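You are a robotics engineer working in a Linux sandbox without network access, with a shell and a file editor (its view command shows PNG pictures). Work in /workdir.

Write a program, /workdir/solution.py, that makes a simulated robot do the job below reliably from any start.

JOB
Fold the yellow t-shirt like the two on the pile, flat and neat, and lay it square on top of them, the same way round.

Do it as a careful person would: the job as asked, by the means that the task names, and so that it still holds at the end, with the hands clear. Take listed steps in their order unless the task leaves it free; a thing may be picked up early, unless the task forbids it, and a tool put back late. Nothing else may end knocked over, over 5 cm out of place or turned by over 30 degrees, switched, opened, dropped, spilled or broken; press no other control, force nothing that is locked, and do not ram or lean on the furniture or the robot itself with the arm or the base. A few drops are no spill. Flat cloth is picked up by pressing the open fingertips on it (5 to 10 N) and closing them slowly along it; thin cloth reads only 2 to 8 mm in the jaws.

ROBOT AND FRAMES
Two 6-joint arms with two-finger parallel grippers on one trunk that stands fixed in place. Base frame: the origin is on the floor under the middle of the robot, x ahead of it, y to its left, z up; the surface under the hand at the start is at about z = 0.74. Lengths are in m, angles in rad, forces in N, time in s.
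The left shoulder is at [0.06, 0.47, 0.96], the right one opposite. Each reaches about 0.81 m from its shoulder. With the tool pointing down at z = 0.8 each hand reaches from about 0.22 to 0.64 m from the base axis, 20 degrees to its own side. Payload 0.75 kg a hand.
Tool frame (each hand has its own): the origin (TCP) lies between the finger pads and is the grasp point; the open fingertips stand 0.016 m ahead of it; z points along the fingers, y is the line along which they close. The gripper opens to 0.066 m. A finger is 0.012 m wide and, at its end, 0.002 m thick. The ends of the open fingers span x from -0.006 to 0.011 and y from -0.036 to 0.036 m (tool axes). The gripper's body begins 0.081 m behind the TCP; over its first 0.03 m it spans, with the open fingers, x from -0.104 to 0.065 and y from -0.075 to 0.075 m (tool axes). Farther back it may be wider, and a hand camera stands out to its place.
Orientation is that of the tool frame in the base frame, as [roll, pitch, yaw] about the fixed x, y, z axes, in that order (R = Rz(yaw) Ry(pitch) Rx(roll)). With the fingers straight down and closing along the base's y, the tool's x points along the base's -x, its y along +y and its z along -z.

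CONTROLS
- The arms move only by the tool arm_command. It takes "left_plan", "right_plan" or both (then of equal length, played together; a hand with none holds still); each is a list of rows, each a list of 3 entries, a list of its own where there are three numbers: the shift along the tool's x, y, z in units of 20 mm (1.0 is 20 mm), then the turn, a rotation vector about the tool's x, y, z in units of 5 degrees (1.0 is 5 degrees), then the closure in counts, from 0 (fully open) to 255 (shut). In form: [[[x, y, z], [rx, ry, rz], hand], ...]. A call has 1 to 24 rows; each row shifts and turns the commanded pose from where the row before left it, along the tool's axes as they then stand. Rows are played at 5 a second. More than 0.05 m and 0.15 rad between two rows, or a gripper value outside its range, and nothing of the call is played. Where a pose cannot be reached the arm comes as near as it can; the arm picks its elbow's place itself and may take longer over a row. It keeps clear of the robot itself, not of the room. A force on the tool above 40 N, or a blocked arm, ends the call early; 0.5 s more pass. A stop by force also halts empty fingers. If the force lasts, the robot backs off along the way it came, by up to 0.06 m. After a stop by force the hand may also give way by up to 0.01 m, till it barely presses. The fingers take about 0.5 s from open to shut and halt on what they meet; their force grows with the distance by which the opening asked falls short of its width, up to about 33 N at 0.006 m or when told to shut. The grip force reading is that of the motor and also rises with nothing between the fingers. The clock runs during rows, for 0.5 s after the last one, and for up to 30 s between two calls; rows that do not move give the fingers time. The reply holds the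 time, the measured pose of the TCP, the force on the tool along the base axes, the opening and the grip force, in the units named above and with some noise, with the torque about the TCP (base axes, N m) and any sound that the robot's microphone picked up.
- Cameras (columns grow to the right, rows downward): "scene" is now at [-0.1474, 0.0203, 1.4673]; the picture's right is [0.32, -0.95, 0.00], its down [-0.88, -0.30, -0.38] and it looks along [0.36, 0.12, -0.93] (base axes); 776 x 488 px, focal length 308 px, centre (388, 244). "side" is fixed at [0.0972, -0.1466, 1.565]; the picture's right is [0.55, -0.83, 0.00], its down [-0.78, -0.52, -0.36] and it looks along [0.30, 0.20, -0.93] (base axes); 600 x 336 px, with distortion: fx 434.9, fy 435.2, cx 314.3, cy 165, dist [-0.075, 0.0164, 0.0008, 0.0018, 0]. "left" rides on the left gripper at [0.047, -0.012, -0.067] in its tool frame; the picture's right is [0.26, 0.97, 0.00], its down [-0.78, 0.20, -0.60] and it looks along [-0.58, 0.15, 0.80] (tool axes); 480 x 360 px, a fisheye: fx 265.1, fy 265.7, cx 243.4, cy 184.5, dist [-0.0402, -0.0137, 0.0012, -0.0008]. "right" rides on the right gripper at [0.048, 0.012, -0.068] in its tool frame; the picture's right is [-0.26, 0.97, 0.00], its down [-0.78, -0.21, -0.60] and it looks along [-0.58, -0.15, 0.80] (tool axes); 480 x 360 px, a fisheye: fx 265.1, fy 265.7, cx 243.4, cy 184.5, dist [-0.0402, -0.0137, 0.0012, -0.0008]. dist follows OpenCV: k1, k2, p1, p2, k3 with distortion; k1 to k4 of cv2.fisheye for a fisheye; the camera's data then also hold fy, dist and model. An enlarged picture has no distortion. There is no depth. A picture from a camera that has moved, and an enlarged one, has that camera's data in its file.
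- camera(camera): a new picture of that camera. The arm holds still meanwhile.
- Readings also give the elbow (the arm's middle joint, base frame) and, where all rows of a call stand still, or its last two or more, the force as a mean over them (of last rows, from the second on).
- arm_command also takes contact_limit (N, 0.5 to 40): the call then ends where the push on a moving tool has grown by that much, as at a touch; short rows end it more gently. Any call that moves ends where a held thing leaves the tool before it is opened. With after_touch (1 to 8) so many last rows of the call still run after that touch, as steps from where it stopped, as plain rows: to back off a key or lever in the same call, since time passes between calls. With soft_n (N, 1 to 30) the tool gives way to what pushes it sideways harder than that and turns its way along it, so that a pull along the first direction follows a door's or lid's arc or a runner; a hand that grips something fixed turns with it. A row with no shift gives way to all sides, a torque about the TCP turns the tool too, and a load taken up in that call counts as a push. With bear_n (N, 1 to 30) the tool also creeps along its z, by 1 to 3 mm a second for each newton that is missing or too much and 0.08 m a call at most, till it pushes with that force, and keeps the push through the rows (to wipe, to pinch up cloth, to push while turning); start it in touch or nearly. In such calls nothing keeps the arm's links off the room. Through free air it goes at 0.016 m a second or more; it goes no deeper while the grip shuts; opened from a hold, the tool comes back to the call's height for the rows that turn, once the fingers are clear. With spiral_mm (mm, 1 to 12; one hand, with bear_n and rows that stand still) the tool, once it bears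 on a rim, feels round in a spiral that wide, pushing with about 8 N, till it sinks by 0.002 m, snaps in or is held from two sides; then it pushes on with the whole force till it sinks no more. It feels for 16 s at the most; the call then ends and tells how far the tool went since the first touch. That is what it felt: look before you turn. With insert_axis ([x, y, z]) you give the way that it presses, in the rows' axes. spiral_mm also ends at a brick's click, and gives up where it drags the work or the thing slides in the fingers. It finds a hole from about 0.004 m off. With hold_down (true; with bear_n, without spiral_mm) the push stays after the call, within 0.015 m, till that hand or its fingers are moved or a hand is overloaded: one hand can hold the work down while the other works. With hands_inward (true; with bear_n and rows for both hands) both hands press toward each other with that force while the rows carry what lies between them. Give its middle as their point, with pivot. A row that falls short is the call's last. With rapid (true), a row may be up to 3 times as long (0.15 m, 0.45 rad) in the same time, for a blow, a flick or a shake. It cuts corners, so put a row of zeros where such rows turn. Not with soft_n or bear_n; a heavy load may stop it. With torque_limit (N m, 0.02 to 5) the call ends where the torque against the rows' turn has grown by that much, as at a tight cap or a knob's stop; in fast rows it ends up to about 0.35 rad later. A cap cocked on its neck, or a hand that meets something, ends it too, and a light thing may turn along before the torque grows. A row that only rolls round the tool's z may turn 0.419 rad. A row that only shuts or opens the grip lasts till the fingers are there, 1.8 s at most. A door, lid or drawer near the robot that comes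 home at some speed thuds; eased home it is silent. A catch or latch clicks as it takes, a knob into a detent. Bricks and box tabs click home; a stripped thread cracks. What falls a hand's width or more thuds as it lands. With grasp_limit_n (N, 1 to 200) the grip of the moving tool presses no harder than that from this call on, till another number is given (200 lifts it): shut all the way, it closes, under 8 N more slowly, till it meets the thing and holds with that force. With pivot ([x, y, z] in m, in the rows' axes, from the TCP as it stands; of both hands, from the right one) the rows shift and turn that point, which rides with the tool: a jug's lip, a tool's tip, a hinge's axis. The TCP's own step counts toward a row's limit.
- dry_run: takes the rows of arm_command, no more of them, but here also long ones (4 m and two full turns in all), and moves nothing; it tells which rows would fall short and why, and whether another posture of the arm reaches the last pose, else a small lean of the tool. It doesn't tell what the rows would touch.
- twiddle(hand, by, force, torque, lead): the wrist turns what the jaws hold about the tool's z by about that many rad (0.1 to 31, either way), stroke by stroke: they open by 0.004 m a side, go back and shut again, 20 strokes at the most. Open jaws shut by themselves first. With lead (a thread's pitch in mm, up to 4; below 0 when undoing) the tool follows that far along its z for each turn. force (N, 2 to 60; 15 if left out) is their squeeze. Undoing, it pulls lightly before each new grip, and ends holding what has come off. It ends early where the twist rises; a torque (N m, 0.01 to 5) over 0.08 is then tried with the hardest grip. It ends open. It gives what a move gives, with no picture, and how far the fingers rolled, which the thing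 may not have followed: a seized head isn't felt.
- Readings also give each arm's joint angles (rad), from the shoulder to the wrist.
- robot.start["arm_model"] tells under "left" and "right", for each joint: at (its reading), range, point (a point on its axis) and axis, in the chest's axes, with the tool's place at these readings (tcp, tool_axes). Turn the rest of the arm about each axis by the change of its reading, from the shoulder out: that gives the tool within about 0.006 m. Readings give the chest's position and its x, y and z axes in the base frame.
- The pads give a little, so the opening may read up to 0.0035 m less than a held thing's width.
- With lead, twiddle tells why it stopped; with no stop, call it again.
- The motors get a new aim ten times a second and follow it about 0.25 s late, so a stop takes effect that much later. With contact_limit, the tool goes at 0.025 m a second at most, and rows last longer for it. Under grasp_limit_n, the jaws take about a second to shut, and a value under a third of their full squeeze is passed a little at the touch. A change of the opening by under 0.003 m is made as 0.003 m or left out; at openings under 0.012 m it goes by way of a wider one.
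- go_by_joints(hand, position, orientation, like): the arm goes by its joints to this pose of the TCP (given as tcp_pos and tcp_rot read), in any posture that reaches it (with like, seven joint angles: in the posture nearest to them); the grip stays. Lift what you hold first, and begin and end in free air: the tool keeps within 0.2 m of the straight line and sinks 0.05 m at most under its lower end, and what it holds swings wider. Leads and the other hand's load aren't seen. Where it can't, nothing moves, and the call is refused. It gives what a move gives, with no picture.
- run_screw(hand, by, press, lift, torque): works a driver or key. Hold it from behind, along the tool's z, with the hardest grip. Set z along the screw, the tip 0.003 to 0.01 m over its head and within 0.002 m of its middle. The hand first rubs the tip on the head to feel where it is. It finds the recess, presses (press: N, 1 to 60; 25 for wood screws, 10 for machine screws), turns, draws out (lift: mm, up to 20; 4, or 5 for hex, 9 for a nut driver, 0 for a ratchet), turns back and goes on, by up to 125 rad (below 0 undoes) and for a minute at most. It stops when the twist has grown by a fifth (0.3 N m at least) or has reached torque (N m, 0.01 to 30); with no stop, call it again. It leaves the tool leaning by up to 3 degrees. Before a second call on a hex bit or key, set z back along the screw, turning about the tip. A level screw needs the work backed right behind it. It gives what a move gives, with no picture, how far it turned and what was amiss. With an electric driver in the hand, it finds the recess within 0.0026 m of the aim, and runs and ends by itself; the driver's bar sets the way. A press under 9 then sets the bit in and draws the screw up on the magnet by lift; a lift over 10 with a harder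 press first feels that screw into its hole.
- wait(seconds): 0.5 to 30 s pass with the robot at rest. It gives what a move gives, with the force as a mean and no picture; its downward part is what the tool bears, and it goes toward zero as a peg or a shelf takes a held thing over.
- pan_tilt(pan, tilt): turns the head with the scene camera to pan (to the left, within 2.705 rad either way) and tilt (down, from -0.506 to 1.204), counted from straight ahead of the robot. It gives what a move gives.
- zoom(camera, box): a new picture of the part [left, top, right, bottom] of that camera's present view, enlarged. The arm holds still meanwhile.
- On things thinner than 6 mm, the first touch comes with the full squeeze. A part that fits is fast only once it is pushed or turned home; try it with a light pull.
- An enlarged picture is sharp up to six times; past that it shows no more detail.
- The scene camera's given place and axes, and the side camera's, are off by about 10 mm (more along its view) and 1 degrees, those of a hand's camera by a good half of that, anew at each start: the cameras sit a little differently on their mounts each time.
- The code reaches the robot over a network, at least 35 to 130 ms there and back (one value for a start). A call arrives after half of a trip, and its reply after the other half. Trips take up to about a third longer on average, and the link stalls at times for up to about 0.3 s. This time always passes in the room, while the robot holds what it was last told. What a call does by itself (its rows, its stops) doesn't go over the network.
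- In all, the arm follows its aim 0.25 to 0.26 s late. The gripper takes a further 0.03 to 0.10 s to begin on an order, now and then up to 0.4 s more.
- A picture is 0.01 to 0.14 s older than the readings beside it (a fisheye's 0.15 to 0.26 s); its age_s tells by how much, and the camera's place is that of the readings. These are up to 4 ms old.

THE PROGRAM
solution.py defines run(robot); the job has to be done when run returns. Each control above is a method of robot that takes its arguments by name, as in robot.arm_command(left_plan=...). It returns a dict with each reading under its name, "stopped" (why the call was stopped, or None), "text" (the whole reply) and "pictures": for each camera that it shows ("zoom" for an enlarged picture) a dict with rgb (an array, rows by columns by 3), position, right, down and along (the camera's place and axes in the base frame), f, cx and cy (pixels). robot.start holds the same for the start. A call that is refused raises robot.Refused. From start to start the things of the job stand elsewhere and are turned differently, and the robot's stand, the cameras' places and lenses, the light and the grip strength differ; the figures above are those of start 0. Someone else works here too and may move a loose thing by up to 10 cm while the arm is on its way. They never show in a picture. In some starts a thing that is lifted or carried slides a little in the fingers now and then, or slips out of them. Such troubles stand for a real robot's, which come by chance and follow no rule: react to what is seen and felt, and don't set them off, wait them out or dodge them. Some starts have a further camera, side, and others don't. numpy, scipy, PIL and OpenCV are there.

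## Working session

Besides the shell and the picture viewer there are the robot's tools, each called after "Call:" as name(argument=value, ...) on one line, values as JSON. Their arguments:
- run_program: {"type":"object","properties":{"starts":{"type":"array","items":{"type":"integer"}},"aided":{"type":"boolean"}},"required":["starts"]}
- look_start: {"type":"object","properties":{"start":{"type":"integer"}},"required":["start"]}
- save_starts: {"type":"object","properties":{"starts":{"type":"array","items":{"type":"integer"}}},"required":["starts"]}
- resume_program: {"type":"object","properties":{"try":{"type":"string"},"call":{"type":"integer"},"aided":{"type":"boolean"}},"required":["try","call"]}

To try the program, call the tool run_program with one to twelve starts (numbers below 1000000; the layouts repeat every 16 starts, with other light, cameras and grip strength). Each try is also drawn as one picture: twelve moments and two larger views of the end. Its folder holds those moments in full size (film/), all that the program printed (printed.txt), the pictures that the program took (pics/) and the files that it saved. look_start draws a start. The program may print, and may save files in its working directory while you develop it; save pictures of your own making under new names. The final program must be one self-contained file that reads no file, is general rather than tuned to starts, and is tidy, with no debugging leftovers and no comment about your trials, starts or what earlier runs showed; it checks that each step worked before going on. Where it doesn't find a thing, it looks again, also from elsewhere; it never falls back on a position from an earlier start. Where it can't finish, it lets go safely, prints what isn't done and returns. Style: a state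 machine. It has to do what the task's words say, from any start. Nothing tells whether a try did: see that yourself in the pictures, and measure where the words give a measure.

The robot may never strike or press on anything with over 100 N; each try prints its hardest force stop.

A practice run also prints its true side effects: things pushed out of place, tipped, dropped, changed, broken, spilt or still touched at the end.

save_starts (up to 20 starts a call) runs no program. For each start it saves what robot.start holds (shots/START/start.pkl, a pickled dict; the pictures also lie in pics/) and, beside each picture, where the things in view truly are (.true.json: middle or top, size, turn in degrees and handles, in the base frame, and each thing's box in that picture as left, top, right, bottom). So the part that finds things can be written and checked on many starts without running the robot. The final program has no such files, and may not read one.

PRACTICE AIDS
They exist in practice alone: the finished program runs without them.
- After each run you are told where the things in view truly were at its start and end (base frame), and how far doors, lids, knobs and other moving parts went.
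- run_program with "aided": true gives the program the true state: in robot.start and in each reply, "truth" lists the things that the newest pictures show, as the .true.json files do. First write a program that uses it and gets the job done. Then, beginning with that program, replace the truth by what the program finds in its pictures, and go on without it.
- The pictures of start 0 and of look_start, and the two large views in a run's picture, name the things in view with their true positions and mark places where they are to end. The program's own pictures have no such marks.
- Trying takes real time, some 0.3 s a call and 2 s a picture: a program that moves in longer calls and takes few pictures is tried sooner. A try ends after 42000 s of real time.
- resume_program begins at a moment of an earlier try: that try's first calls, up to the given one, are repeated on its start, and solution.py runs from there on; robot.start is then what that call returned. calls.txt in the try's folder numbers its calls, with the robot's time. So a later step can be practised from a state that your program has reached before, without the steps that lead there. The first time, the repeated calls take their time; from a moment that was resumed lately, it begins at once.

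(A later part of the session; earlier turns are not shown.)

```bash
cd /workdir; sed -n 230,600p dev/src/f_machine.py
```

```text
        for x, half in ((0.52, 0.11), (0.36, 0.13), (0.45, 0.09), (0.3, 0.1)):
            sightings += self.sight_fingertips(wide, lambda xy: plan.read(room, xy), x, half)
            solution = solve_camera(sightings)
            if solution:
                self.correction, offsets = solution
                self.arms.shift_readings(offsets)
                corners = wide.pixel([at(corner, 0.0) for corner in table])
                self.table = View(wide.picture, self.correction).place(corners, 0.0)
                return self.lookout
        raise NotFound("the fingertips were not seen clearly")

    def assess(self):
        """Sees whether the shirt lies open and face up, with its hem and collar free."""
        self.see_pile(self.look())
        hem = self.shirt.match(HEM_PATTERN)
        log(f"   hem {hem.score:.2f} area {self.shirt.area:.3f} print", self.shirt.shows_print, "frame", hem.frame.origin, hem.frame.v)  #D
        self.frame = hem.frame if hem.score > 0.7 and self.shirt.area > 0.048 else None
        if self.frame:
            collar = self.shirt.collar(hem.frame)
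            log(f"   collar {collar.score:.4f} at", hem.frame.local(collar.frame.origin), collar.frame.v)  #D
            self.collar = collar.frame
            if collar.score > 0.005 and self.shirt.shows_print and self.shirt.area > 0.06:
                return self.hang_by_crease
        return self.choose_opening

    def choose_opening(self):
        """Chooses where to take a shirt that does not lie open."""
        self.openings += 1
        if self.openings > MOST_OPENINGS:
            self.undone = "the shirt could not be spread flat, so it is not folded"
            return self.finish
        if self.frame and not self.shirt.shows_print:
            return self.hang_by_hem
        return self.hang_by_sleeves if self.shirt.sleeve_ends() else self.open_heap

    def open_heap(self):
        """Takes the shirt by its two far ends; of the nearer one, which is seen better, it takes less."""
        ends = zip(self.shirt.far_ends(), (0.01, 0.015))
        self.pinch(self.for_both([end_grip(end, out, depth) for (end, out), depth in ends]))
        return self.spread

    def hang_by_sleeves(self):
        """Takes the shirt by the ends of its sleeves."""
        self.pinch(self.for_both([edge_grip(end, self.shirt.way_out(end), 0.022) for end in self.shirt.sleeve_ends()]))
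        return self.spread

    def spread(self):
        """Draws the hands apart in the air; where the shirt is taut too soon, slack lets it fall open."""
        self.spot = opening_spot(self.table, self.pile, SLEEVE_SPAN)
        log("   spot", self.spot.origin, self.spot.v)  #D
        self.span = np.clip(self.arms.span(), 0.24, SLEEVE_SPAN)
        self.lift(0.13)
        for _ in range(3):
            self.carry([(-0.25, 0.3), (-0.25, 0.34)])
            while self.span < SLEEVE_SPAN and self.arms.span() > self.span - 0.02:
                self.span = min(self.span + 0.03, SLEEVE_SPAN)
                self.carry([(-0.25, 0.34)])
            keep(self.zoom_on(self.spot.world([0, -0.25]), 0.25, 0.25).rgb, "hang"); log("   span", self.arms.span(), self.span)  #D
            self.check_hold()
            if self.arms.span() > SLEEVE_SPAN - 0.025:
                return self.lay_open
            self.span = 0.24
            self.carry([(-0.25, 0.4), (-0.2, 0.33), (-0.25, 0.4)])
        return self.recover

    def lay_open(self):
        """Lays the hanging shirt on its back, its collar away from the robot."""
        self.carry(LAY_OPEN)
        self.let_go({"left": self.spot.u, "right": -self.spot.u})
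        return self.assess

    def hang_by_hem(self):
        """Hangs the shirt from the corners of its hem, so that its top unfolds, and lays it down again."""
        frame = self.frame
        self.pinch(self.for_both([edge_grip(frame.world([side * HEM_GRIP, LENGTH]), frame.v, 0.022) for side in SIDES]))
        self.spot, self.span = hem_spot(self.table, self.pile), self.arms.span() + 0.004
        log("   spot", self.spot.origin, self.spot.v, self.span)  #D
        self.lift(0.1)
        self.carry([(0.2, 0.3), (0.12, 0.42)])
        keep(self.zoom_on(self.spot.world([0, 0.15]), 0.25, 0.25).rgb, "hang")  #D
        self.check_hold()
        self.carry([(-0.02, 0.41), (-0.02, 0.38), (0.035, 0.33), (LENGTH - 0.05, 0.04), (LENGTH - 0.02, 0.015)])
        self.let_go({hand: self.spot.v for hand in HANDS})
        return self.assess

    # ------------------------------------------------------------ states: folding the sides under

    def crease_grips(self, side, collar_hand, hem_hand):
        grips = {}
        for hand, frame, end, station in ((collar_hand, self.collar, -1, 0.06), (hem_hand, self.frame, 1, LENGTH - 0.04)):
            u = side * np.clip(self.shirt.side_edge(frame, side, station, station)[0] - 0.014, 0.055, CREASE)
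            place = frame.world([u, self.shirt.end_edge(frame, end, u) - end * 0.023])
            grips[hand] = crease_grip(place, -side * frame.u, -end * frame.v)
        return grips

    def edge_grips(self, side, collar_hand, hem_hand):
        frame, grips = self.frame, {}
        for hand, end in ((collar_hand, -1), (hem_hand, 1)):
            v = self.shirt.end_edge(frame, end, side * 0.06) - end * 0.023
            edge = frame.world([side * self.shirt.side_edge(frame, side, v, v)[0], v])
            grips[hand] = edge_grip(edge, side * frame.u, 0.012)._replace(slack=CREASE_SLACK)
        return grips

    def take_crease(self, grips_for):
        """Pinches the long crease that suits the hands better; tells whether there was a way to do so."""
        options = []
        for side, hands in itertools.product(SIDES, (HANDS, HANDS[::-1])):
            grips = grips_for(side, *hands)
            postures = choose_postures(grips, self.pile)
            if postures and (grips["left"].meet - grips["right"].meet)[1] > -0.1:
                spot, cost = strip_spot(self.table, self.pile, side, *hands)
                log("   option", side, hands[0], f"{cost_of(postures.values()):.2f} {cost:.2f}", spot.origin, spot.v)  #D
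                if spot.v @ self.frame.v > 0:
                    options.append((cost_of(postures.values()) + 10 * cost, side, grips, spot))
        if options:
            _, self.side, grips, self.spot = min(options, key=lambda option: option[0])
            self.pinch(grips)
            turn = Rotation.from_rotvec(UP * wrap(angle_of(self.spot.v) - angle_of(self.frame.v)))
            self.rots = {hand: turn * self.arms.aim[hand].rot for hand in grips}
        return bool(options)

    def hang_by_crease(self):
        """Takes the shirt at both ends of the line along which one side is to be folded under."""
        return self.stretch_crease if self.take_crease(self.crease_grips) else self.choose_opening

    def hang_by_edge(self):
        """Takes a crooked strip at both ends of one long edge; where it cannot, the strip stays as it is."""
        if self.take_crease(self.edge_grips):
            return self.stretch_crease
        self.tucks = MOST_TUCKS
        return self.check_strip

    def stretch_crease(self):
        """Lets the shirt hang from the crease and draws that taut."""
        self.lookout, self.span = self.assess, CREASE_SPAN
        self.lift(0.08)
        self.along_crease([(0.04, 0.2), TUCK[0]])
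        while self.arms.span() > self.span - 0.014 and self.span < LENGTH - 0.02:
            self.span += 0.014
            self.along_crease(TUCK[:1])
        log("   span", self.arms.span(), "asked", self.span)  #D
        return self.tuck_sides

    def tuck_sides(self):
        """Lays the far side down, the body over it, and the held side under the body."""
        self.along_crease([(u, height + TUCK_EXTRA) for u, height in TUCK[1:TUCK_TURN]]
                          + [(u + TUCK_EXTRA, height) for u, height in TUCK[TUCK_TURN:]], 0.18)
        self.lookout, self.tucks = self.check_strip, self.tucks + 1
        self.let_go({hand: unit(end * self.spot.v + 1.5 * self.side * self.spot.u) for hand, end in zip(self.rots, (-1, 1))})
        return self.check_strip

    def check_strip(self):
        """Measures the strip; a crooked one is tucked anew."""
        self.see_pile(self.look(0.008))
        box = Box(self.shirt.outline, self.spot.v)
        self.frame = Frame(box.frame.world([0.0, box.frame.local(box.outline)[:, 1].min()]), box.frame.v)
        self.width, length = box.size
        edges = np.array([self.shirt.side_edge(self.frame, side, 0.06, LENGTH - 0.04) for side in SIDES])
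        log("   strip", box.size, self.frame.origin, self.frame.v, "ends", *[f"{self.shirt.end_edge(self.frame, e, 0.0):.3f}" for e in (-1, 1)])  #D
        for edge in edges: log("   edge", (1000 * edge[::3]).round())  #D
        collar = self.shirt.collar(self.frame); log("   strip collar", collar.score, self.frame.local(collar.frame.origin), "print", self.frame.local(self.shirt.print_centre))  #D
        if length < LENGTH - 0.05 or self.width > 2 * HALF_WIDTH - 0.05 or not self.shirt.shows_print:
            self.lookout = self.assess
            return self.assess
        bumps = max(from_line(edge).max() for edge in edges)
        off_middle = abs(self.frame.local(self.shirt.print_centre)[0] - PRINT_OFFSET)
        log(f"   bumps {bumps:.3f} off middle {off_middle:.3f}")  #D
        is_good = STRIP_WIDTHS[0] < self.width < STRIP_WIDTHS[1] and bumps < 0.015 and off_middle < 0.022
        is_good = is_good and self.tucks >= globals().get("FORCE_TUCKS", 0)  #D
        if not is_good and self.tucks < MOST_TUCKS:
            return self.hang_by_edge
        return self.fetch_pile if fetching_shift(self.table, self.pile).any() else self.take_strip

    # ------------------------------------------------------------ states: stacking

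    def fetch_pile(self):
        """Slides the pile to where both hands reach over it."""
        if self.pushes >= MOST_PUSHES:
            self.undone = "the pile could not be brought within reach, so the shirt is not on it"
            return self.finish
        self.home = self.home or self.pile.frame
        self.push_pile(Frame(self.pile.frame.origin + fetching_shift(self.table, self.pile), self.pile.frame.v))
        return self.check_strip

    def take_strip(self):
        """Takes the strip by both sides at half its length."""
        frame, grips = self.frame, {}
        for hand, side in sides_for(frame.v).items():
            edge = self.shirt.side_edge(frame, side, HALF_LENGTH - 0.01, HALF_LENGTH + 0.01).mean()
            grips[hand] = fold_grip(frame.world([side * (edge - 0.023), HALF_LENGTH]), frame.v, -side * frame.u)
        self.pinch(grips)
        self.span = np.linalg.norm(grips["left"].meet - grips["right"].meet) + 0.012
        toe_in = -np.r_[frame.v, 0.0] * np.interp(self.width, *TOE_IN)
        self.rots = {hand: Rotation.from_rotvec(side * toe_in) * self.arms.aim[hand].rot
                     for hand, side in sides_for(frame.v).items()}
        return self.lay_on_pile

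    def lay_on_pile(self):
        """Lifts the strip, so that it hangs folded in half, and lays it on the pile, collar first."""
        self.lookout = self.assess
        self.hold_fold(self.frame, [(HALF_LENGTH, 0.15), (HALF_LENGTH, 0.27)])
        keep(self.zoom_on(self.frame.world([0, .2]), 0.14, 0.17).rgb, "packet")  #D
        seen = self.pile_in(self.zoom_on_table())
        if seen and np.abs(seen.size - self.pile.size).max() < 0.01 and seen.frame.v @ self.pile.frame.v > 0.8:
            log("   pile again", seen.frame.origin - self.pile.frame.origin)  #D
            if np.linalg.norm(seen.frame.origin - self.pile.frame.origin) > 0.015:
                self.pile = seen
        pile, path = self.pile.frame, [(v, PILE_HEIGHT + height) for v, height in STACK]
        self.hold_fold(pile, path[:STACK_TOUCH])
        keep(self.zoom_on(pile.origin, 0.16, 0.15).rgb, "over"); dump("over", (self.zoom_on(pile.origin, 0.18, 0.1).picture, {h: tuple(self.arms.measured(h)) for h in HANDS}))  #D
        self.check_hold()
        try:
            self.hold_fold(pile, path[STACK_TOUCH:], 0.15, self.arms.height("left") - self.arms.height("right"))
        except StepFailed:
            if min(map(self.arms.height, HANDS)) > PILE_HEIGHT + 0.07:
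                raise
        keep(self.zoom_on(pile.origin, 0.15, 0.06).rgb, "laid")  #D
        self.lookout = self.check_pile
        self.let_go({hand: side * pile.u for hand, side in sides_for(pile.v).items()}, sweep=0.045, opening=0.03)
        return self.flatten

    def flatten(self):
        """Pats down the ridge that the two grips have left along the fold."""
        self.see_packet(); dump("unpatted", self.shirt.plan.view.picture)  #D
        self.frame = self.pile.frame
        self.rots = {hand: tool_rotation(angle_of(-side * self.frame.u), STEEPEST_PITCH)
                     for hand, side in sides_for(self.frame.v).items()}
        for span in (0.12, 0.07):
            self.span = span
            self.hold_fold(self.frame, [(RIDGE, PILE_HEIGHT + height) for height in (0.1, 0.05)])
            self.hold_fold(self.frame, [(RIDGE, PILE_HEIGHT + height) for height in (0.009, 0.009, 0.09)], 0.1)
        return self.check_pile

    def check_pile(self):
        """Measures the folded shirt against the pile."""
        packet, pile = self.see_packet(), self.pile
        low, high = extent_of(packet.outline, pile.frame) - extent_of(pile.outline, pile.frame)
        sticking_out = -depth_in(packet.corners(), packet.outline).min()
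        log("   result size", high - low, "low", low, "high", high, "turn", np.degrees(wrap(angle_of(packet.frame.v) - angle_of(pile.frame.v))).round(), f"out {sticking_out:.3f}")  #D
        log_packet(self)  #D
        self.stacked, self.undone = True, None
        if np.abs([low, high, high - low]).max() > SIZE_TOLERANCE:
            self.undone = "the folded shirt does not lie square on the pile"
        if sticking_out > STICKING_TOLERANCE or not self.shirt.shows_print:
            self.undone = "the shirt on the pile is not folded neatly"
        return self.finish

    def finish(self):
        """Takes the hands away, once the pile stands where it stood."""
        self.lookout = self.finish
        if self.home:
            self.pushes = 0
            return self.return_pile
        self.park()
        return None

    def return_pile(self):
        """Slides the pile back, and again while it is seen beside its place."""
        home, self.home = self.home, None
        self.push_pile(home)
        if self.stacked:
            self.pile.frame = self.see_packet().frame
        else:
            self.see_pile(self.look())
        across, along = np.abs(self.pile.frame.local(home.origin))
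        log("   home", self.pile.frame.local(home.origin), np.degrees(wrap(angle_of(home.v) - angle_of(self.pile.frame.v))))  #D
        if across > max(0.025, along) and self.pushes < MOST_PUSHES:
            self.home = home
            return self.return_pile
        if np.hypot(across, along) > 0.05:
            self.undone = self.undone or "the pile is not back in its place"
        return self.finish

    # ------------------------------------------------------------ states: when a step has failed

    def draw_in(self):
        """Lifts the shirt with one hand, by an end that this hand reaches well."""
        options = []
        for end, hand in itertools.product(self.shirt.outline[::8], HANDS):
            grip = edge_grip(end, self.shirt.way_out(end), 0.022)
            for posture in postures_for(hand, grip, self.pile)[:1]:
                options.append((posture.cost - 15 * np.linalg.norm(end - self.shirt.centre), hand, grip))
        if not options:
            self.undone = "the shirt lies beyond the reach of both hands"
            return self.finish
        _, hand, grip = min(options, key=lambda option: option[0])
        self.lookout = self.assess
        self.pinch({hand: grip})
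        self.lift(0.15, [hand])
        return self.recover

    def recover(self):
        """Lays down slack what hangs from the hands, drawn out over the table; one hand, unless they stand abreast."""
        hanging = [hand for hand in HANDS if self.arms.holds(hand) and self.arms.height(hand) > 0.1]
        if not hanging or not self.pile:
            return self.release
        self.spot = opening_spot(self.table, self.pile, SLEEVE_SPAN)
        ahead, abreast, _ = self.arms.aim["left"].tip - self.arms.aim["right"].tip
        if len(hanging) == 2 and abreast > abs(ahead):
            self.span = self.arms.span() - 0.04
            self.carry([(-0.27, 0.32), (-0.22, 0.2), (-0.06, 0.025)])
        else:
            holder = max(hanging, key=lambda hand: self.arms.aim[hand].tip[0])
            self.park(set(HANDS) - {holder})
            for span, place in ((-0.15, (-0.1, 0.36)), (SLEEVE_SPAN, (-0.06, 0.025))):
                self.span = span
                self.carry([place], [holder])
        return self.release

    def release(self):
        """Opens both hands, takes them away, and looks again unless too much has failed."""
        self.arms.move({hand: [Waypoint(None, None, 0.032), Waypoint(self.arms.aim[hand].tip + [0.0, 0.025 * side, 0.03])]
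                        for hand, side in zip(HANDS, SIDES)})
        self.park()
        for hand in HANDS:
            self.arms.restate_aim(hand)
        if self.failures >= MOST_FAILURES:
            return self.finish
        return self.lookout if self.table is not None else self.survey

    def run(self):
        state = self.survey
        state = getattr(self, 'first', state)  #D
        while state and self.failures < MOST_FAILURES + 3:
            try:
                checkpoint(self, state)  #D
                state = state()
            except (StepFailed, self.robot.Refused) as failure:
                log("   FAILED", failure)  #D
                print(f"{state.__name__} failed: {failure}")
                self.failures += 1
                if isinstance(failure, NotFound):
                    self.table = None
                if isinstance(failure, OutOfReach) and self.failures < MOST_FAILURES:
                    state = self.draw_in
                else:
                    state = self.release if state == self.recover else self.recover
        print(f"Not done: {self.undone}." if self.undone else "The shirt lies folded on the pile.")


def run(robot):
    Folder(robot).run()
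```

```bash
cd /workdir; cat dev/src/z_debug.py dev/x_par.py dev/x_var.py dev/x_run.py dev/x_e.py dev/build.py dev/off.py dev/seq.sh dev/show.sh dev/ed.py; cat dev/shape.py
```

```text
import time as _time, os as _os, pickle as _pickle
np.set_printoptions(precision=3, suppress=True, linewidth=200)
_t0 = _time.time(); _logf = open('log.txt', 'a'); _shots = []
def log(*a): print(*a, file=_logf, flush=True)
def log_move(arms, rows):
    r = arms.reading
    log(f"  . t={r['time_s']} real={_time.time()-_t0:.0f} n={len(rows)}", *[f"{h[0]}:{arms.measured(h).tip} lag{np.round(arms.lag(h)*1000).astype(int)} F{np.round(r[h+'_ft_force']).astype(int)} o={r[h+'_opening']*1000:.1f}" for h in rows[0]])
def log_truth(reply, tag=''):
    t = [x for x in reply.get('truth') or [] if 'own_corners' in x]
    if 'PILES' in globals(): log('   piles', [(x['name'][:8], x['centre'], x.get('yaw')) for x in reply.get('truth') or [] if 'own_corners' not in x])
    if t: log('   truth', tag, t[0]['own_corners'], t[0]['neck'], 'open', t[0]['lies_open'], 'top', t[0]['top_z'], 'corners', [c[:2] for c in t[0]['corners']])
    b = [x for x in reply.get('truth') or [] if 'blue' in x['name']]
    if t and b and np.linalg.norm(np.subtract(t[0]['centre'], b[0]['centre'])) < 0.09:
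        f = Frame(b[0]['centre'][:2], -heading(np.radians(b[0]['yaw'] + 90)))
        log('   TRUE on pile: corners', (1000 * f.local(t[0]['corners'])).round().tolist(), 'centre', (1000 * f.local(t[0]['centre'])).round(), 'neck', (1000 * f.local(t[0]['neck'])).round(), 'own', (1000 * f.local(t[0]['own_corners'])).round().tolist(), 'top', t[0]['top_z'], 'pile', b[0]['centre'], b[0]['yaw'])
def keep(rgb, tag='', S=390):
    im = np.ascontiguousarray(rgb[:, :, ::-1]); cv2.imwrite(f'v{len(_shots):02d}_{tag.split(" ")[0]}.jpg', im); k = min(S/im.shape[1], S/im.shape[0])
    im = cv2.resize(im, None, fx=k, fy=k, interpolation=cv2.INTER_AREA)[:S, :S]
    o = np.zeros((S, S, 3), np.uint8); o[:im.shape[0], :im.shape[1]] = im
    cv2.putText(o, f"{len(_shots)} {tag}", (3, 14), 0, .48, (255, 0, 0), 2); _shots.append(o)
    t = _shots + [o*0]*(-len(_shots) % 4)
    cv2.imwrite('mont0.jpg', np.vstack([np.hstack(t[i:i+4]) for i in range(0, len(t), 4)]))
def dump(name, obj): _pickle.dump(obj, open(name + '.pkl', 'wb'))
def start_no():
    import re; return int(re.search(r'start(\d+)', _os.getcwd()).group(1))
class Counted:
    def __init__(s, r, n=0): s.r = r; s.start = r.start; s.n = n; s.last = r.start; s.Refused = getattr(r, 'Refused', Exception)
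    def __getattr__(s, k):
        def f(**kw):
            out = getattr(s.r, k)(**kw); s.n += 1; s.last = out; return out
        return f
def show(m, tag=None):
    P = m.shirt.plan; im = P.rgb.copy()
    if m.pile: cv2.polylines(im, [np.round(P.pixel(m.pile.corners())).astype(np.int32)], True, (255, 0, 0), 1)
    keep(im, tag or m.state_name); log_truth(m.robot.last, 'look')
def checkpoint(m, state):
    m.state_name = state.__name__; n = getattr(m.robot, 'n', 0)
    log(f"STATE {state.__name__} call={n} t={m.arms.reading['time_s']} real={_time.time()-_t0:.0f}")
    def plain(x):
        if isinstance(x, Waypoint): return ('Waypoint', tuple(x))
        if isinstance(x, (Frame, Box, Shirt, Plan, View, Arms)): return (type(x).__name__, {k: plain(v) for k, v in vars(x).items() if k not in ('robot', 'xy')})
        if isinstance(x, dict): return {k: plain(v) for k, v in x.items()}
        return x
    dump(f'ck{n:03d}', {k: plain(v.__name__ if k == 'lookout' else v) for k, v in vars(m).items() if k not in ('robot', 'head_poses', 'first')})
def restore(m, path):
    def rich(x):
        if isinstance(x, tuple) and len(x) == 2 and isinstance(x[0], str):
            if x[0] == 'Waypoint': return Waypoint(*x[1])
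            o = object.__new__(globals()[x[0]]); vars(o).update(rich(x[1]))
            if x[0] == 'Plan':
                st = (o.count - np.arange(2*o.count))*o.cell; o.xy = np.stack(np.meshgrid(o.centre[0]+st, o.centre[1]+st, indexing='ij'), -1)
            return o
        if isinstance(x, dict): return {k: rich(v) for k, v in x.items()}
        return x
    vars(m).update(rich(_pickle.load(open(path, 'rb')))); m.arms.robot = m.robot
    if isinstance(getattr(m, 'lookout', 0), str): m.lookout = getattr(m, m.lookout)
    return getattr(m, m.state_name, None)

class Still:
    """answers moves with the present reading, to rebuild the commanded pose after a resume"""
    def __init__(s, r): s.r = r
    def arm_command(s, **k): return s.r
def resumed(robot, run, n, ck=None):
    c = Counted(robot, n); m = Folder(c) if 'left_tcp_pos' in robot.start else None
    if m is None: c.start = c.wait(seconds=.5); m = Folder(c)
    reading = c.start; state = restore(m, f'/workdir/runs/{run}/ck{(n if ck is None else ck):03d}.pkl'); m.arms.reading = reading
    return m, state
def go(m, state, stop=(), limit=60):
    global checkpoint
    plain, t0 = checkpoint, m.arms.reading['time_s']
    def checkpoint(m, state):
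        plain(m, state)
        if state.__name__ in stop or m.arms.reading['time_s'] > t0 + limit: raise KeyboardInterrupt
    m.first = state
    try: m.run()
    except KeyboardInterrupt: pass
    except Exception:
        import traceback; log(traceback.format_exc())

def log_packet(m):
    f = m.pile.frame; S = m.shirt
    log("   packet edges L", (1000 * S.side_edge(f, -1, -0.07, 0.07)[::2]).round(), "R", (1000 * S.side_edge(f, 1, -0.07, 0.07)[::2]).round(), "ends", [[round(1000 * S.end_edge(f, e, u)) for u in (-.06, 0, .06)] for e in (-1, 1)], "print", (1000 * f.local(S.print_centre)).round())
def variant():
    k = int(open('/workdir/tmp/cnt').read()); open('/workdir/tmp/cnt', 'w').write(str(k + 1)); log('VARIANT', k); return k

def hand_views(m, grips):
    if 'HAND_VIEWS' not in globals(): return
    out = {h: (m.robot.camera(camera=h)['pictures'][h], tuple(m.arms.measured(h)), m.arms.offset[h]) for h in grips}
    dump(f'hv{m.robot.n:03d}', dict(views=out, outline=m.shirt.outline, state=m.state_name))

LIMIT=130
VARIANTS={}
_checkpoint=checkpoint
def checkpoint(m,state):
    _checkpoint(m,state)
    t=m.arms.reading['time_s']
    if t>LIMIT and state.__name__ in ('open_heap','hang_by_sleeves','hang_by_hem','hang_by_crease') or t>LIMIT+70: raise KeyboardInterrupt
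def run(robot):
    globals().update(VARIANTS.get(start_no(),{}))
    try: Folder(Counted(robot)).run()
    except BaseException:
        import traceback; log(traceback.format_exc()[-900:])
def side_view(m,tag):
    f=m.pile.frame; h='left'; side=sides_for(f.v)[h]
    tip=at(f.world([side*.2,0.03]),.04); rot=tool_rotation(angle_of(-side*f.u),.7)
    m.arms.move({h:[Waypoint(tip+[0,0,.12],rot,.066),Waypoint(tip)]})
    keep(m.robot.camera(camera=h)['pictures'][h]['rgb'],tag)
    m.arms.move({h:[Waypoint(tip+[0,0,.12])]})
def run(robot):
    k=variant()
    try:
        if k==0:
            m,s=resumed(robot,'039_start112',16); go(m,s,('hang_by_crease',),45); return
        m,s=resumed(robot,'039_start114',62)
        m.see_packet(); side_view(m,'before')
        f=m.pile.frame; S=sides_for(f.v)
        rot={h:tool_rotation(angle_of(-S[h]*f.u),.6) for h in HANDS}
        for u in (.06,.035):
            P=lambda h,z:at(f.world([S[h]*(u+.003),.075]),PILE_HEIGHT+z)
            m.arms.move({h:[Waypoint(P(h,.1),rot[h],.02),Waypoint(P(h,.05))] for h in HANDS})
            m.arms.move({h:[Waypoint(P(h,.015)),Waypoint(P(h,.008)),Waypoint(P(h,.008))] for h in HANDS},.1)
            m.arms.move({h:[Waypoint(P(h,.1))] for h in HANDS})
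        m.see_packet(); side_view(m,'after')
    except Exception:
        import traceback; log(traceback.format_exc())
"""build.py final | dev [extra.py]  -> solution.py ;  lib -> dev/sol.py"""
import sys,glob,re
mode=sys.argv[1]
parts=[open(f).read() for f in sorted(glob.glob('/workdir/dev/src/[a-y]*.py'))]
src='\n\n'.join(parts)
if mode=='final':
    src=''.join(l for l in src.splitlines(True) if not l.rstrip().endswith('#D'))
else:
    src+='\n\n'+open('/workdir/dev/src/z_debug.py').read()
    for f in sys.argv[2:]: src+='\n\n'+open(f).read()
compile(src,'solution.py','exec')
open('/workdir/dev/sol.py' if mode=='lib' else '/workdir/solution.py','w').write(src)
import sys,os; sys.path.insert(0,'/workdir/dev'); os.chdir('/workdir/tmp')
from sol import *
import pickle,json,glob,re
def loadpic(f):
    j=json.load(open(f[:-4]+'.json'))
    j={k:(np.array(v) if isinstance(v,list) else v) for k,v in j.items()}; j['rgb']=cv2.imread(f)[:,:,::-1].copy(); return j
def zooms(run): return sorted(glob.glob(f'/workdir/runs/{run}/pics/*zoom.png'))
def draw(im,P,xy,c,closed=True): cv2.polylines(im,[np.round(P.pixel(xy)).astype(np.int32)],closed,c,1)
def dots(im,P,xy,c,r=2):
    for p in np.round(P.pixel(np.reshape(xy,(-1,2)))).astype(int): cv2.circle(im,tuple(int(v) for v in p),r,c,-1)
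def sheet(T,n,f='a.jpg'):
    h=max(t.shape[0] for t in T); w=max(t.shape[1] for t in T); T=[np.pad(t,((0,h-t.shape[0]),(0,w-t.shape[1]),(0,0))) for t in T]; T+=[T[0]*0]*(-len(T)%n)
    cv2.imwrite('/workdir/tmp/'+f,np.vstack([np.hstack(T[i:i+n]) for i in range(0,len(T),n)]))
def ck(run,n):
    m=object.__new__(Folder); m.robot=None; restore(m,f'/workdir/runs/{run}/ck{n:03d}.pkl'); return m
def cks(run): return [int(f[-7:-4]) for f in sorted(glob.glob(f'/workdir/runs/{run}/ck*.pkl'))]
#!/bin/bash
for d in /workdir/runs/$1_*; do echo -n "${d##*start}: "; grep "^STATE\|FAILED\|   strip \[\|   span\|RETRY" $d/log.txt | sed 's/ t=.*//; s/STATE //; s/ call=/@/; s/   strip \[\([0-9.]*\).*/w\1/; s/   span \(0....\).*/s\1/; s/   FAILED \(.\{0,30\}\).*/!\1!/; s/  *RETRY /R/' | grep -v "^survey\|^choose\|^finish\|^release\|^tuck_s" | uniq | tr '\n' ' '; echo; done
#!/bin/bash
# show.sh RUN : short logs of all its starts
for d in /workdir/runs/$1_*; do echo "=== ${d##*/}"; grep -v "^  \. " $d/log.txt | grep -v "pile ends\|pinch left\|pinch right\|truth look\|  option\|  spot" | sed 's/ real=[0-9]*//; s/^STATE /|/; s/  */ /g' | cut -c1-300 | tr '\n' ' ' | sed 's/|assess/\n|assess/g; s/|check_/\n|check_/g; s/|stretch/\n|stretch/g'; echo; done
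def sub(f,a,b,n=1):
    s=open(f).read(); assert s.count(a)>=1,(f,a); assert n==0 or s.count(a)==n,(f,a,s.count(a)); open(f,'w').write(s.replace(a,b))
def between(f,a,b,new):
    s=open(f).read(); i=s.index(a); j=s.index(b,i); open(f,'w').write(s[:i]+new+s[j:])
A,B,C,D,P,M=['/workdir/dev/src/'+n+'.py' for n in('a_base','b_camera','c_scene','d_shirt','e_plan','f_machine')]
"""shape.py RUN... : packet outlines in the pile's frame"""
from off import *
T=[]
for r in sys.argv[1:]:
  for d in sorted(glob.glob(f'/workdir/runs/{r}' if '_' in r else f'/workdir/runs/{r}_*')):
    run=d.split('/')[-1]; L=open(d+'/log.txt').read()
    n=re.findall(r'STATE finish call=(\d+)',L); s=re.findall(r'  strip \[([\d.]+)',L)
    if not n or 'STATE check_pile' not in L: continue
    try: m=ck(run,int(n[0]))
    except Exception as e: print(run,e); continue
    o=true_outline(m.shirt.plan,m.shirt.outline,.026); p=m.pile.frame.local(o)*1000
    lo,hi=p.min(0),p.max(0); R=cv2.minAreaRect(p.astype(np.float32)); A=cv2.contourArea(p.astype(np.float32))
    E=[np.array([np.max(sd*p[np.abs(p[:,1]-v)<5,0],initial=0) for v in range(-70,71,10)]) for sd in (-1,1)]
    print(run[:3],run[9:],'strip',s[-1] if s else '',f'u {lo[0]:.0f} {hi[0]:.0f} v {lo[1]:.0f} {hi[1]:.0f} size {hi[0]-lo[0]:.0f}x{hi[1]-lo[1]:.0f} minrect {min(R[1]):.0f}x{max(R[1]):.0f} fill {A/R[1][0]/R[1][1]:.2f} median w {np.median(E[0]+E[1]):.0f} fold w {(E[0]+E[1])[-2]:.0f} out {E[0].max()-np.median(E[0]):.0f} {E[1].max()-np.median(E[1]):.0f}')
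    g=np.stack(np.meshgrid(np.arange(-150,150),np.arange(-150,150)),-1)/1000; W=m.pile.frame.world(g)
    im=np.ascontiguousarray(m.shirt.plan.view.sample(np.dstack([W,np.full((300,300),TABLE_Z+.055)]))[:,:,::-1])
    cv2.rectangle(im,(60,50),(240,249),(0,0,255),1); cv2.rectangle(im,(35,25),(265,274),(255,255,255),1); cv2.putText(im,run.replace('start',''),(3,13),0,.45,(255,0,0),1); T.append(im)
sheet(T,6)
```

```bash
cd /workdir; python3 dev/build.py lib dev/x_par.py; bash dev/seq.sh 042; cd dev; python3 shape.py 039 042
```

```text
123: assess@8 open_heap@12 spread@16 s0.386 lay_open@24 assess@26 hang_by_crease@30 stretch_crease@34 s0.334 check_strip@40 w0.159 fetch_pile@44 check_strip@47 w0.159 take_strip@51 lay_on_pile@55 flatten@65 check_pile@72 return_pile@75 
124: assess@8 open_heap@12 R['right'] !the right hand holds no cloth! recover@23 assess@27 open_heap@31 R['right'] spread@39 s0.389 lay_open@47 assess@49 hang_by_crease@53 stretch_crease@57 s0.346 check_strip@64 w0.177 fetch_pile@68 check_strip@71 w0.177 take_strip@75 R['left', 'right'] lay_on_pile@82 flatten@92 check_pile@99 return_pile@102 
125: assess@8 open_heap@12 spread@16 s0.387 lay_open@24 assess@26 hang_by_crease@30 stretch_crease@34 s0.338 check_strip@40 w0.162 take_strip@44 lay_on_pile@48 flatten@58 check_pile@65 
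126: assess@8 open_heap@12 spread@16 s0.387 lay_open@24 assess@26 hang_by_crease@30 stretch_crease@34 s0.336 check_strip@40 w0.152 take_strip@44 lay_on_pile@48 flatten@58 check_pile@65 
127: assess@8 open_heap@12 spread@16 s0.388 lay_open@24 assess@26 hang_by_crease@30 stretch_crease@34 s0.332 check_strip@40 w0.178 take_strip@44 lay_on_pile@48 flatten@58 check_pile@65 
128: assess@8 open_heap@12 spread@16 s0.386 lay_open@24 assess@26 hang_by_crease@30 stretch_crease@34 s0.349 check_strip@41 w0.164 take_strip@45 lay_on_pile@49 flatten@59 check_pile@66 
129: assess@8 open_heap@12 spread@16 s0.388 lay_open@24 assess@26 hang_by_crease@30 R['left'] stretch_crease@37 s0.332 check_strip@43 w0.154 hang_by_edge@47 R['left', 'right'] R['left'] !the left hand holds no cloth! recover@57 check_strip@61 w0.159 hang_by_edge@65 R['left', 'right'] stretch_crease@73 s0.357 check_strip@80 w0.161 fetch_pile@84 check_strip@87 w0.161 take_strip@91 R['left'] lay_on_pile@98 flatten@108 check_pile@115 return_pile@118 
130: assess@8 open_heap@12 spread@16 s0.386 lay_open@24 assess@26 hang_by_crease@30 stretch_crease@34 s0.335 check_strip@40 w0.168 take_strip@44 lay_on_pile@48 flatten@58 check_pile@65 
131: assess@8 open_heap@12 spread@16 s0.386 lay_open@24 assess@26 hang_by_crease@30 stretch_crease@34 s0.336 check_strip@40 w0.172 take_strip@44 lay_on_pile@48 flatten@58 !the left hand would touch the ! recover@64 check_pile@68 
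134: assess@8 open_heap@12 spread@16 s0.388 lay_open@24 assess@26 hang_by_crease@30 stretch_crease@34 s0.348 check_strip@41 w0.166 take_strip@45 lay_on_pile@49 flatten@59 check_pile@66 
135: assess@8 open_heap@12 spread@17 s0.388 lay_open@25 assess@27 hang_by_sleeves@31 spread@35 s0.387 lay_open@40 assess@42 open_heap@46 R['left'] !the left hand holds no cloth! recover@58 assess@62 open_heap@66 !stopped in row 3 (right hand):! recover@69 assess@73 open_heap@77 !stopped in row 3 (right hand):! recover@80 assess@84 open_heap@88 spread@93 s0.384 lay_open@97 assess@99 open_heap@103 
136: assess@8 open_heap@12 spread@16 s0.387 lay_open@24 assess@26 hang_by_sleeves@30 spread@34 s0.386 lay_open@39 assess@41 hang_by_sleeves@45 R['right'] !the right hand holds no cloth! recover@55 assess@59 hang_by_sleeves@63 R['right'] spread@71 s0.384 lay_open@75 assess@77 hang_by_sleeves@81 spread@85 s0.385 lay_open@90 assess@92 open_heap@96 
039 111 strip 0.167 u -91 96 v -104 97 size 186x201 minrect 186x200 fill 0.85 median w 172 fold w 161 out 3 10
039 114 strip 0.174 u -100 91 v -86 107 size 191x193 minrect 181x189 fill 0.90 median w 176 fold w 173 out 9 5
039 115 strip 0.154 u -98 64 v -114 99 size 162x212 minrect 162x213 fill 0.77 median w 148 fold w 155 out 4 9
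039 116 strip 0.154 u -93 87 v -92 95 size 181x188 minrect 181x186 fill 0.86 median w 169 fold w 158 out 4 7
039 117 strip 0.155 u -85 105 v -98 97 size 190x195 minrect 190x194 fill 0.84 median w 176 fold w 167 out 4 8
039 118 strip 0.174 u -102 86 v -99 100 size 188x199 minrect 180x193 fill 0.84 median w 161 fold w 159 out 17 2
039 119 strip 0.159 u -103 85 v -102 100 size 187x202 minrect 189x199 fill 0.83 median w 179 fold w 153 out 8 6
039 120 strip 0.151 u -85 76 v -104 92 size 160x195 minrect 160x194 fill 0.85 median w 149 fold w 146 out 5 7
039 121 strip 0.154 u -85 92 v -108 91 size 177x199 minrect 171x195 fill 0.84 median w 159 fold w 153 out 3 17
042 123 strip 0.159 u -101 81 v -97 102 size 182x199 minrect 182x198 fill 0.87 median w 168 fold w 156 out 9 4
042 124 strip 0.177 u -108 81 v -107 100 size 189x207 minrect 188x208 fill 0.83 median w 179 fold w 167 out 7 2
042 125 strip 0.162 u -117 83 v -107 103 size 200x210 minrect 201x209 fill 0.82 median w 182 fold w 167 out 18 2
042 126 strip 0.152 u -94 85 v -106 95 size 179x201 minrect 178x200 fill 0.85 median w 164 fold w 156 out 3 9
042 127 strip 0.178 u -106 101 v -111 107 size 207x218 minrect 206x215 fill 0.83 median w 192 fold w 177 out 8 8
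042 128 strip 0.164 u -87 110 v -90 107 size 198x197 minrect 193x199 fill 0.85 median w 178 fold w 173 out 2 16
042 129 strip 0.161 u -102 66 v -82 119 size 168x201 minrect 166x202 fill 0.80 median w 153 fold w 151 out 9 2
042 130 strip 0.168 u -106 92 v -93 104 size 198x197 minrect 194x198 fill 0.83 median w 182 fold w 169 out 10 8
042 131 strip 0.172 u -105 90 v -102 106 size 196x208 minrect 196x207 fill 0.85 median w 182 fold w 177 out 10 4
042 134 strip 0.166 u -86 99 v -88 112 size 186x200 minrect 185x200 fill 0.87 median w 175 fold w 166 out 4 7
```

View /workdir/tmp/a.jpg

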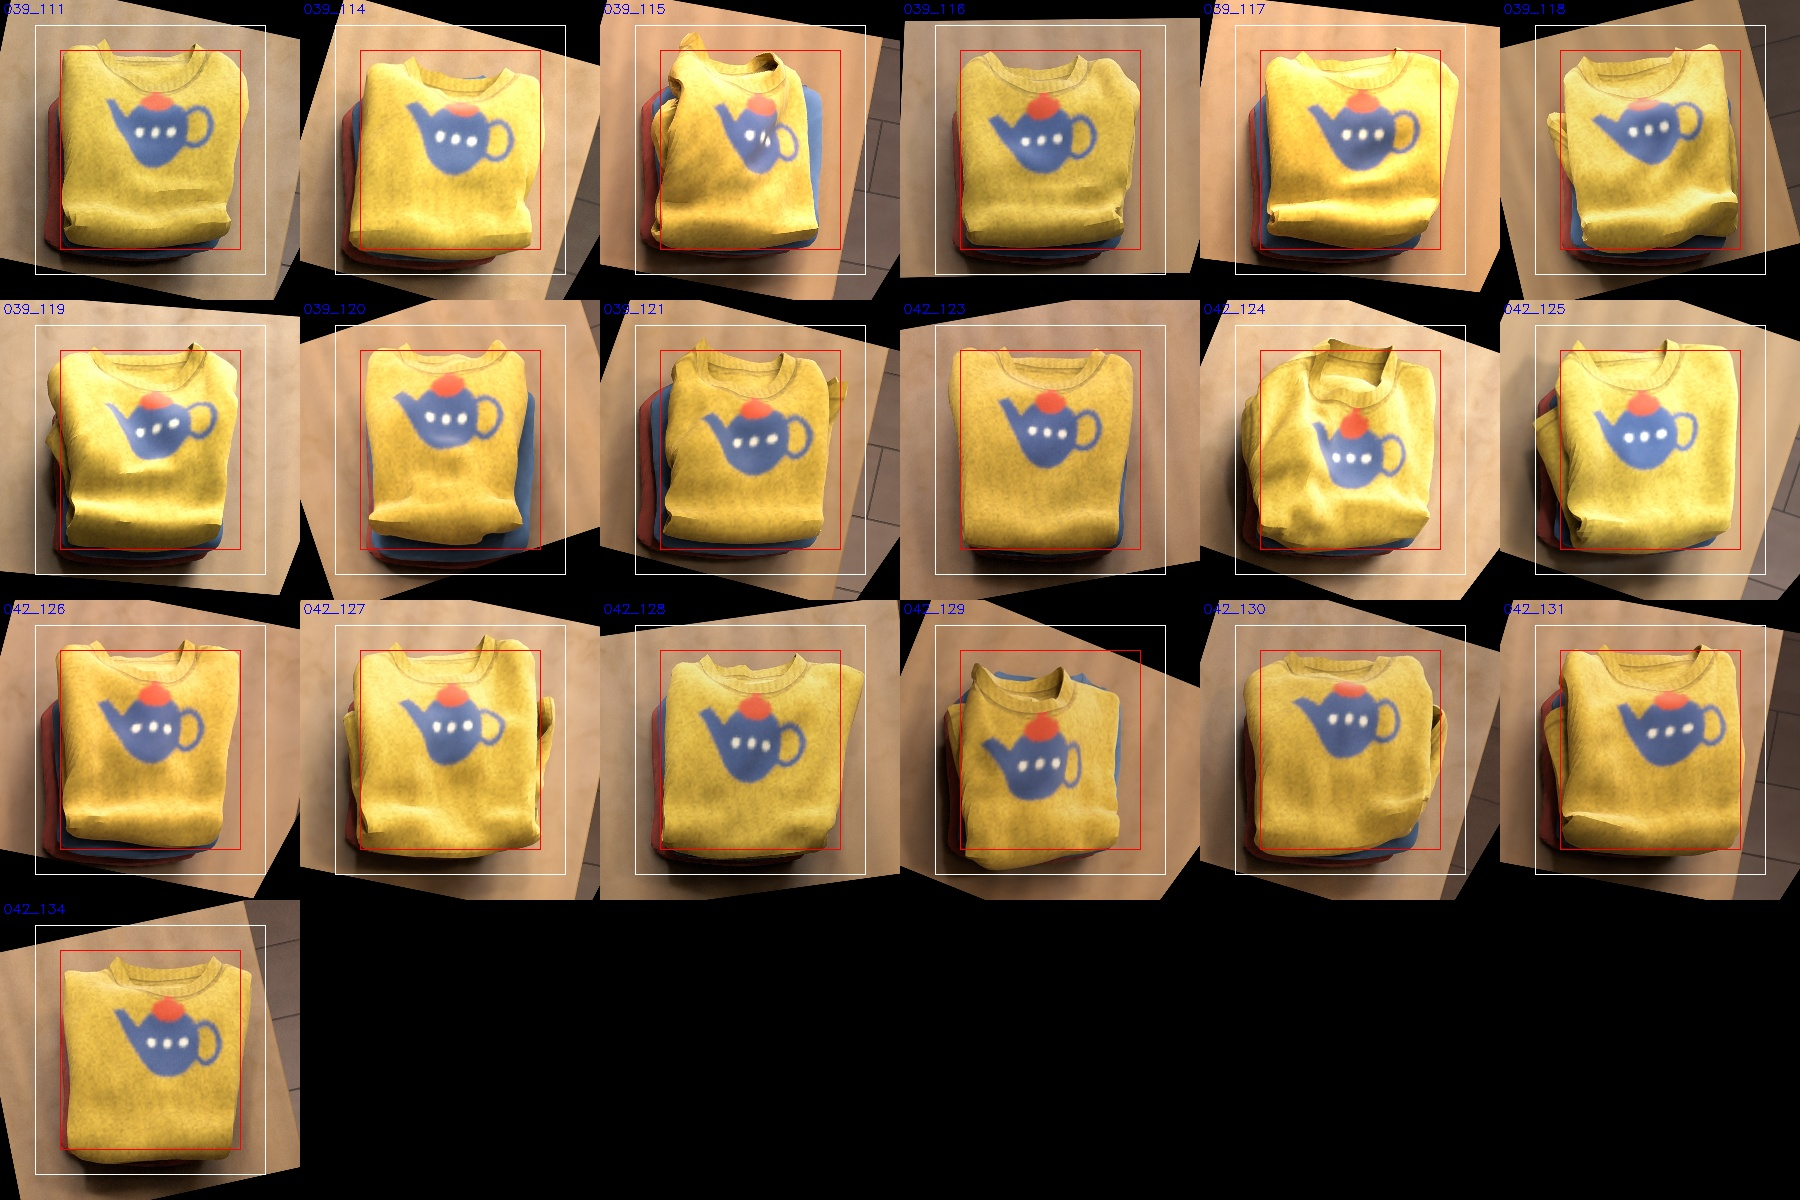

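```bash
cd /workdir; for s in 123 124 125 126 127 128 129 130 131 134; do echo "== $s"; grep -m3 -A0 "   edge\|   strip \[" runs/042_start$s/log.txt | sed 's/  */ /g'; grep -m1 "bumps" runs/042_start$s/log.txt; grep -m1 "  option" runs/042_start$s/log.txt;  done
```

```text
== 123
 strip [0.159 0.361] [0.646 0.097] [-1. -0.017] ends 0.012 0.367
 edge [80. 80. 79. 77. 77. 75. 75. 75. 76. 78.]
 edge [75. 77. 77. 78. 79. 80. 80. 78. 78. 76.]
   bumps 0.006 off middle 0.003
   option 1 left 1.47 0.00 [0.65 0.11] [-1.  0.]
== 124
 strip [0.177 0.379] [0.637 0.086] [-0.999 0.035] ends 0.012 0.391
 edge [87. 86. 84. 84. 82. 81. 82. 84. 87. 89.]
 edge [85. 89. 91. 88. 87. 81. 74. 63. 53. 46.]
   bumps 0.010 off middle 0.009
   option 1 left 1.51 0.00 [0.65 0.11] [-1.  0.]
== 125
 strip [0.162 0.377] [0.625 0.088] [-0.999 0.044] ends 0.014 0.385
 edge [80. 81. 80. 80. 79. 80. 81. 81. 81. 82.]
 edge [74. 74. 75. 75. 76. 76. 78. 78. 81. 82.]
   bumps 0.002 off middle 0.004
   option 1 left 1.40 0.00 [0.65 0.11] [-1.  0.]
== 126
 strip [0.152 0.378] [0.643 0.097] [-1. 0.] ends 0.015 0.383
 edge [75. 76. 75. 75. 75. 75. 75. 75. 74. 75.]
 edge [71. 72. 74. 75. 77. 77. 76. 76. 75. 74.]
   bumps 0.003 off middle 0.001
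   option 1 left 1.38 0.00 [0.65 0.11] [-1.  0.]
== 127
 strip [0.178 0.373] [0.651 0.095] [-1. 0.026] ends 0.013 0.380
 edge [82. 83. 84. 85. 86. 87. 89. 90. 90. 88.]
 edge [74. 78. 81. 83. 86. 88. 89. 89. 90. 89.]
   bumps 0.002 off middle 0.004
   option 1 left 1.48 0.00 [0.65 0.11] [-1.  0.]
== 128
 strip [0.164 0.377] [0.65 0.099] [-1. -0.009] ends 0.019 0.392
 edge [83. 82. 81. 82. 82. 82. 81. 81. 80. 78.]
 edge [77. 79. 80. 82. 82. 82. 82. 83. 80. 79.]
   bumps 0.002 off middle 0.002
   option 1 left 1.33 0.00 [0.65 0.11] [-1.  0.]
== 129
 strip [0.154 0.378] [0.621 0.081] [-0.999 0.035] ends 0.002 0.388
 edge [69. 64. 64. 62. 65. 67. 70. 73. 76. 79.]
 edge [71. 72. 76. 75. 74. 76. 75. 77. 77. 77.]
   bumps 0.014 off middle 0.025
   option 1 left 2.12 0.00 [0.65 0.11] [-1.  0.]
== 130
 strip [0.168 0.368] [0.659 0.117] [-1. 0.017] ends 0.013 0.375
 edge [83. 83. 84. 84. 82. 81. 81. 82. 82. 84.]
 edge [81. 82. 82. 82. 83. 83. 84. 84. 84. 84.]
   bumps 0.003 off middle 0.002
   option 1 left 1.88 0.02 [0.68 0.13] [-1.  0.]
== 131
 strip [0.172 0.37 ] [0.647 0.102] [-1. 0.] ends 0.012 0.379
 edge [81. 84. 85. 85. 85. 86. 86. 86. 86. 86.]
 edge [76. 78. 79. 76. 80. 83. 85. 85. 86. 87.]
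   bumps 0.001 off middle 0.011
   option 1 left 1.25 0.00 [0.65 0.11] [-1.  0.]
== 134
 strip [0.166 0.369] [0.624 0.096] [-0.998 0.061] ends 0.010 0.381
 edge [81. 83. 83. 83. 83. 83. 83. 82. 82. 82.]
 edge [76. 79. 80. 80. 83. 83. 83. 82. 82. 80.]
   bumps 0.003 off middle 0.016
   option 1 left 1.22 0.00 [0.65 0.11] [-1.  0.]
```

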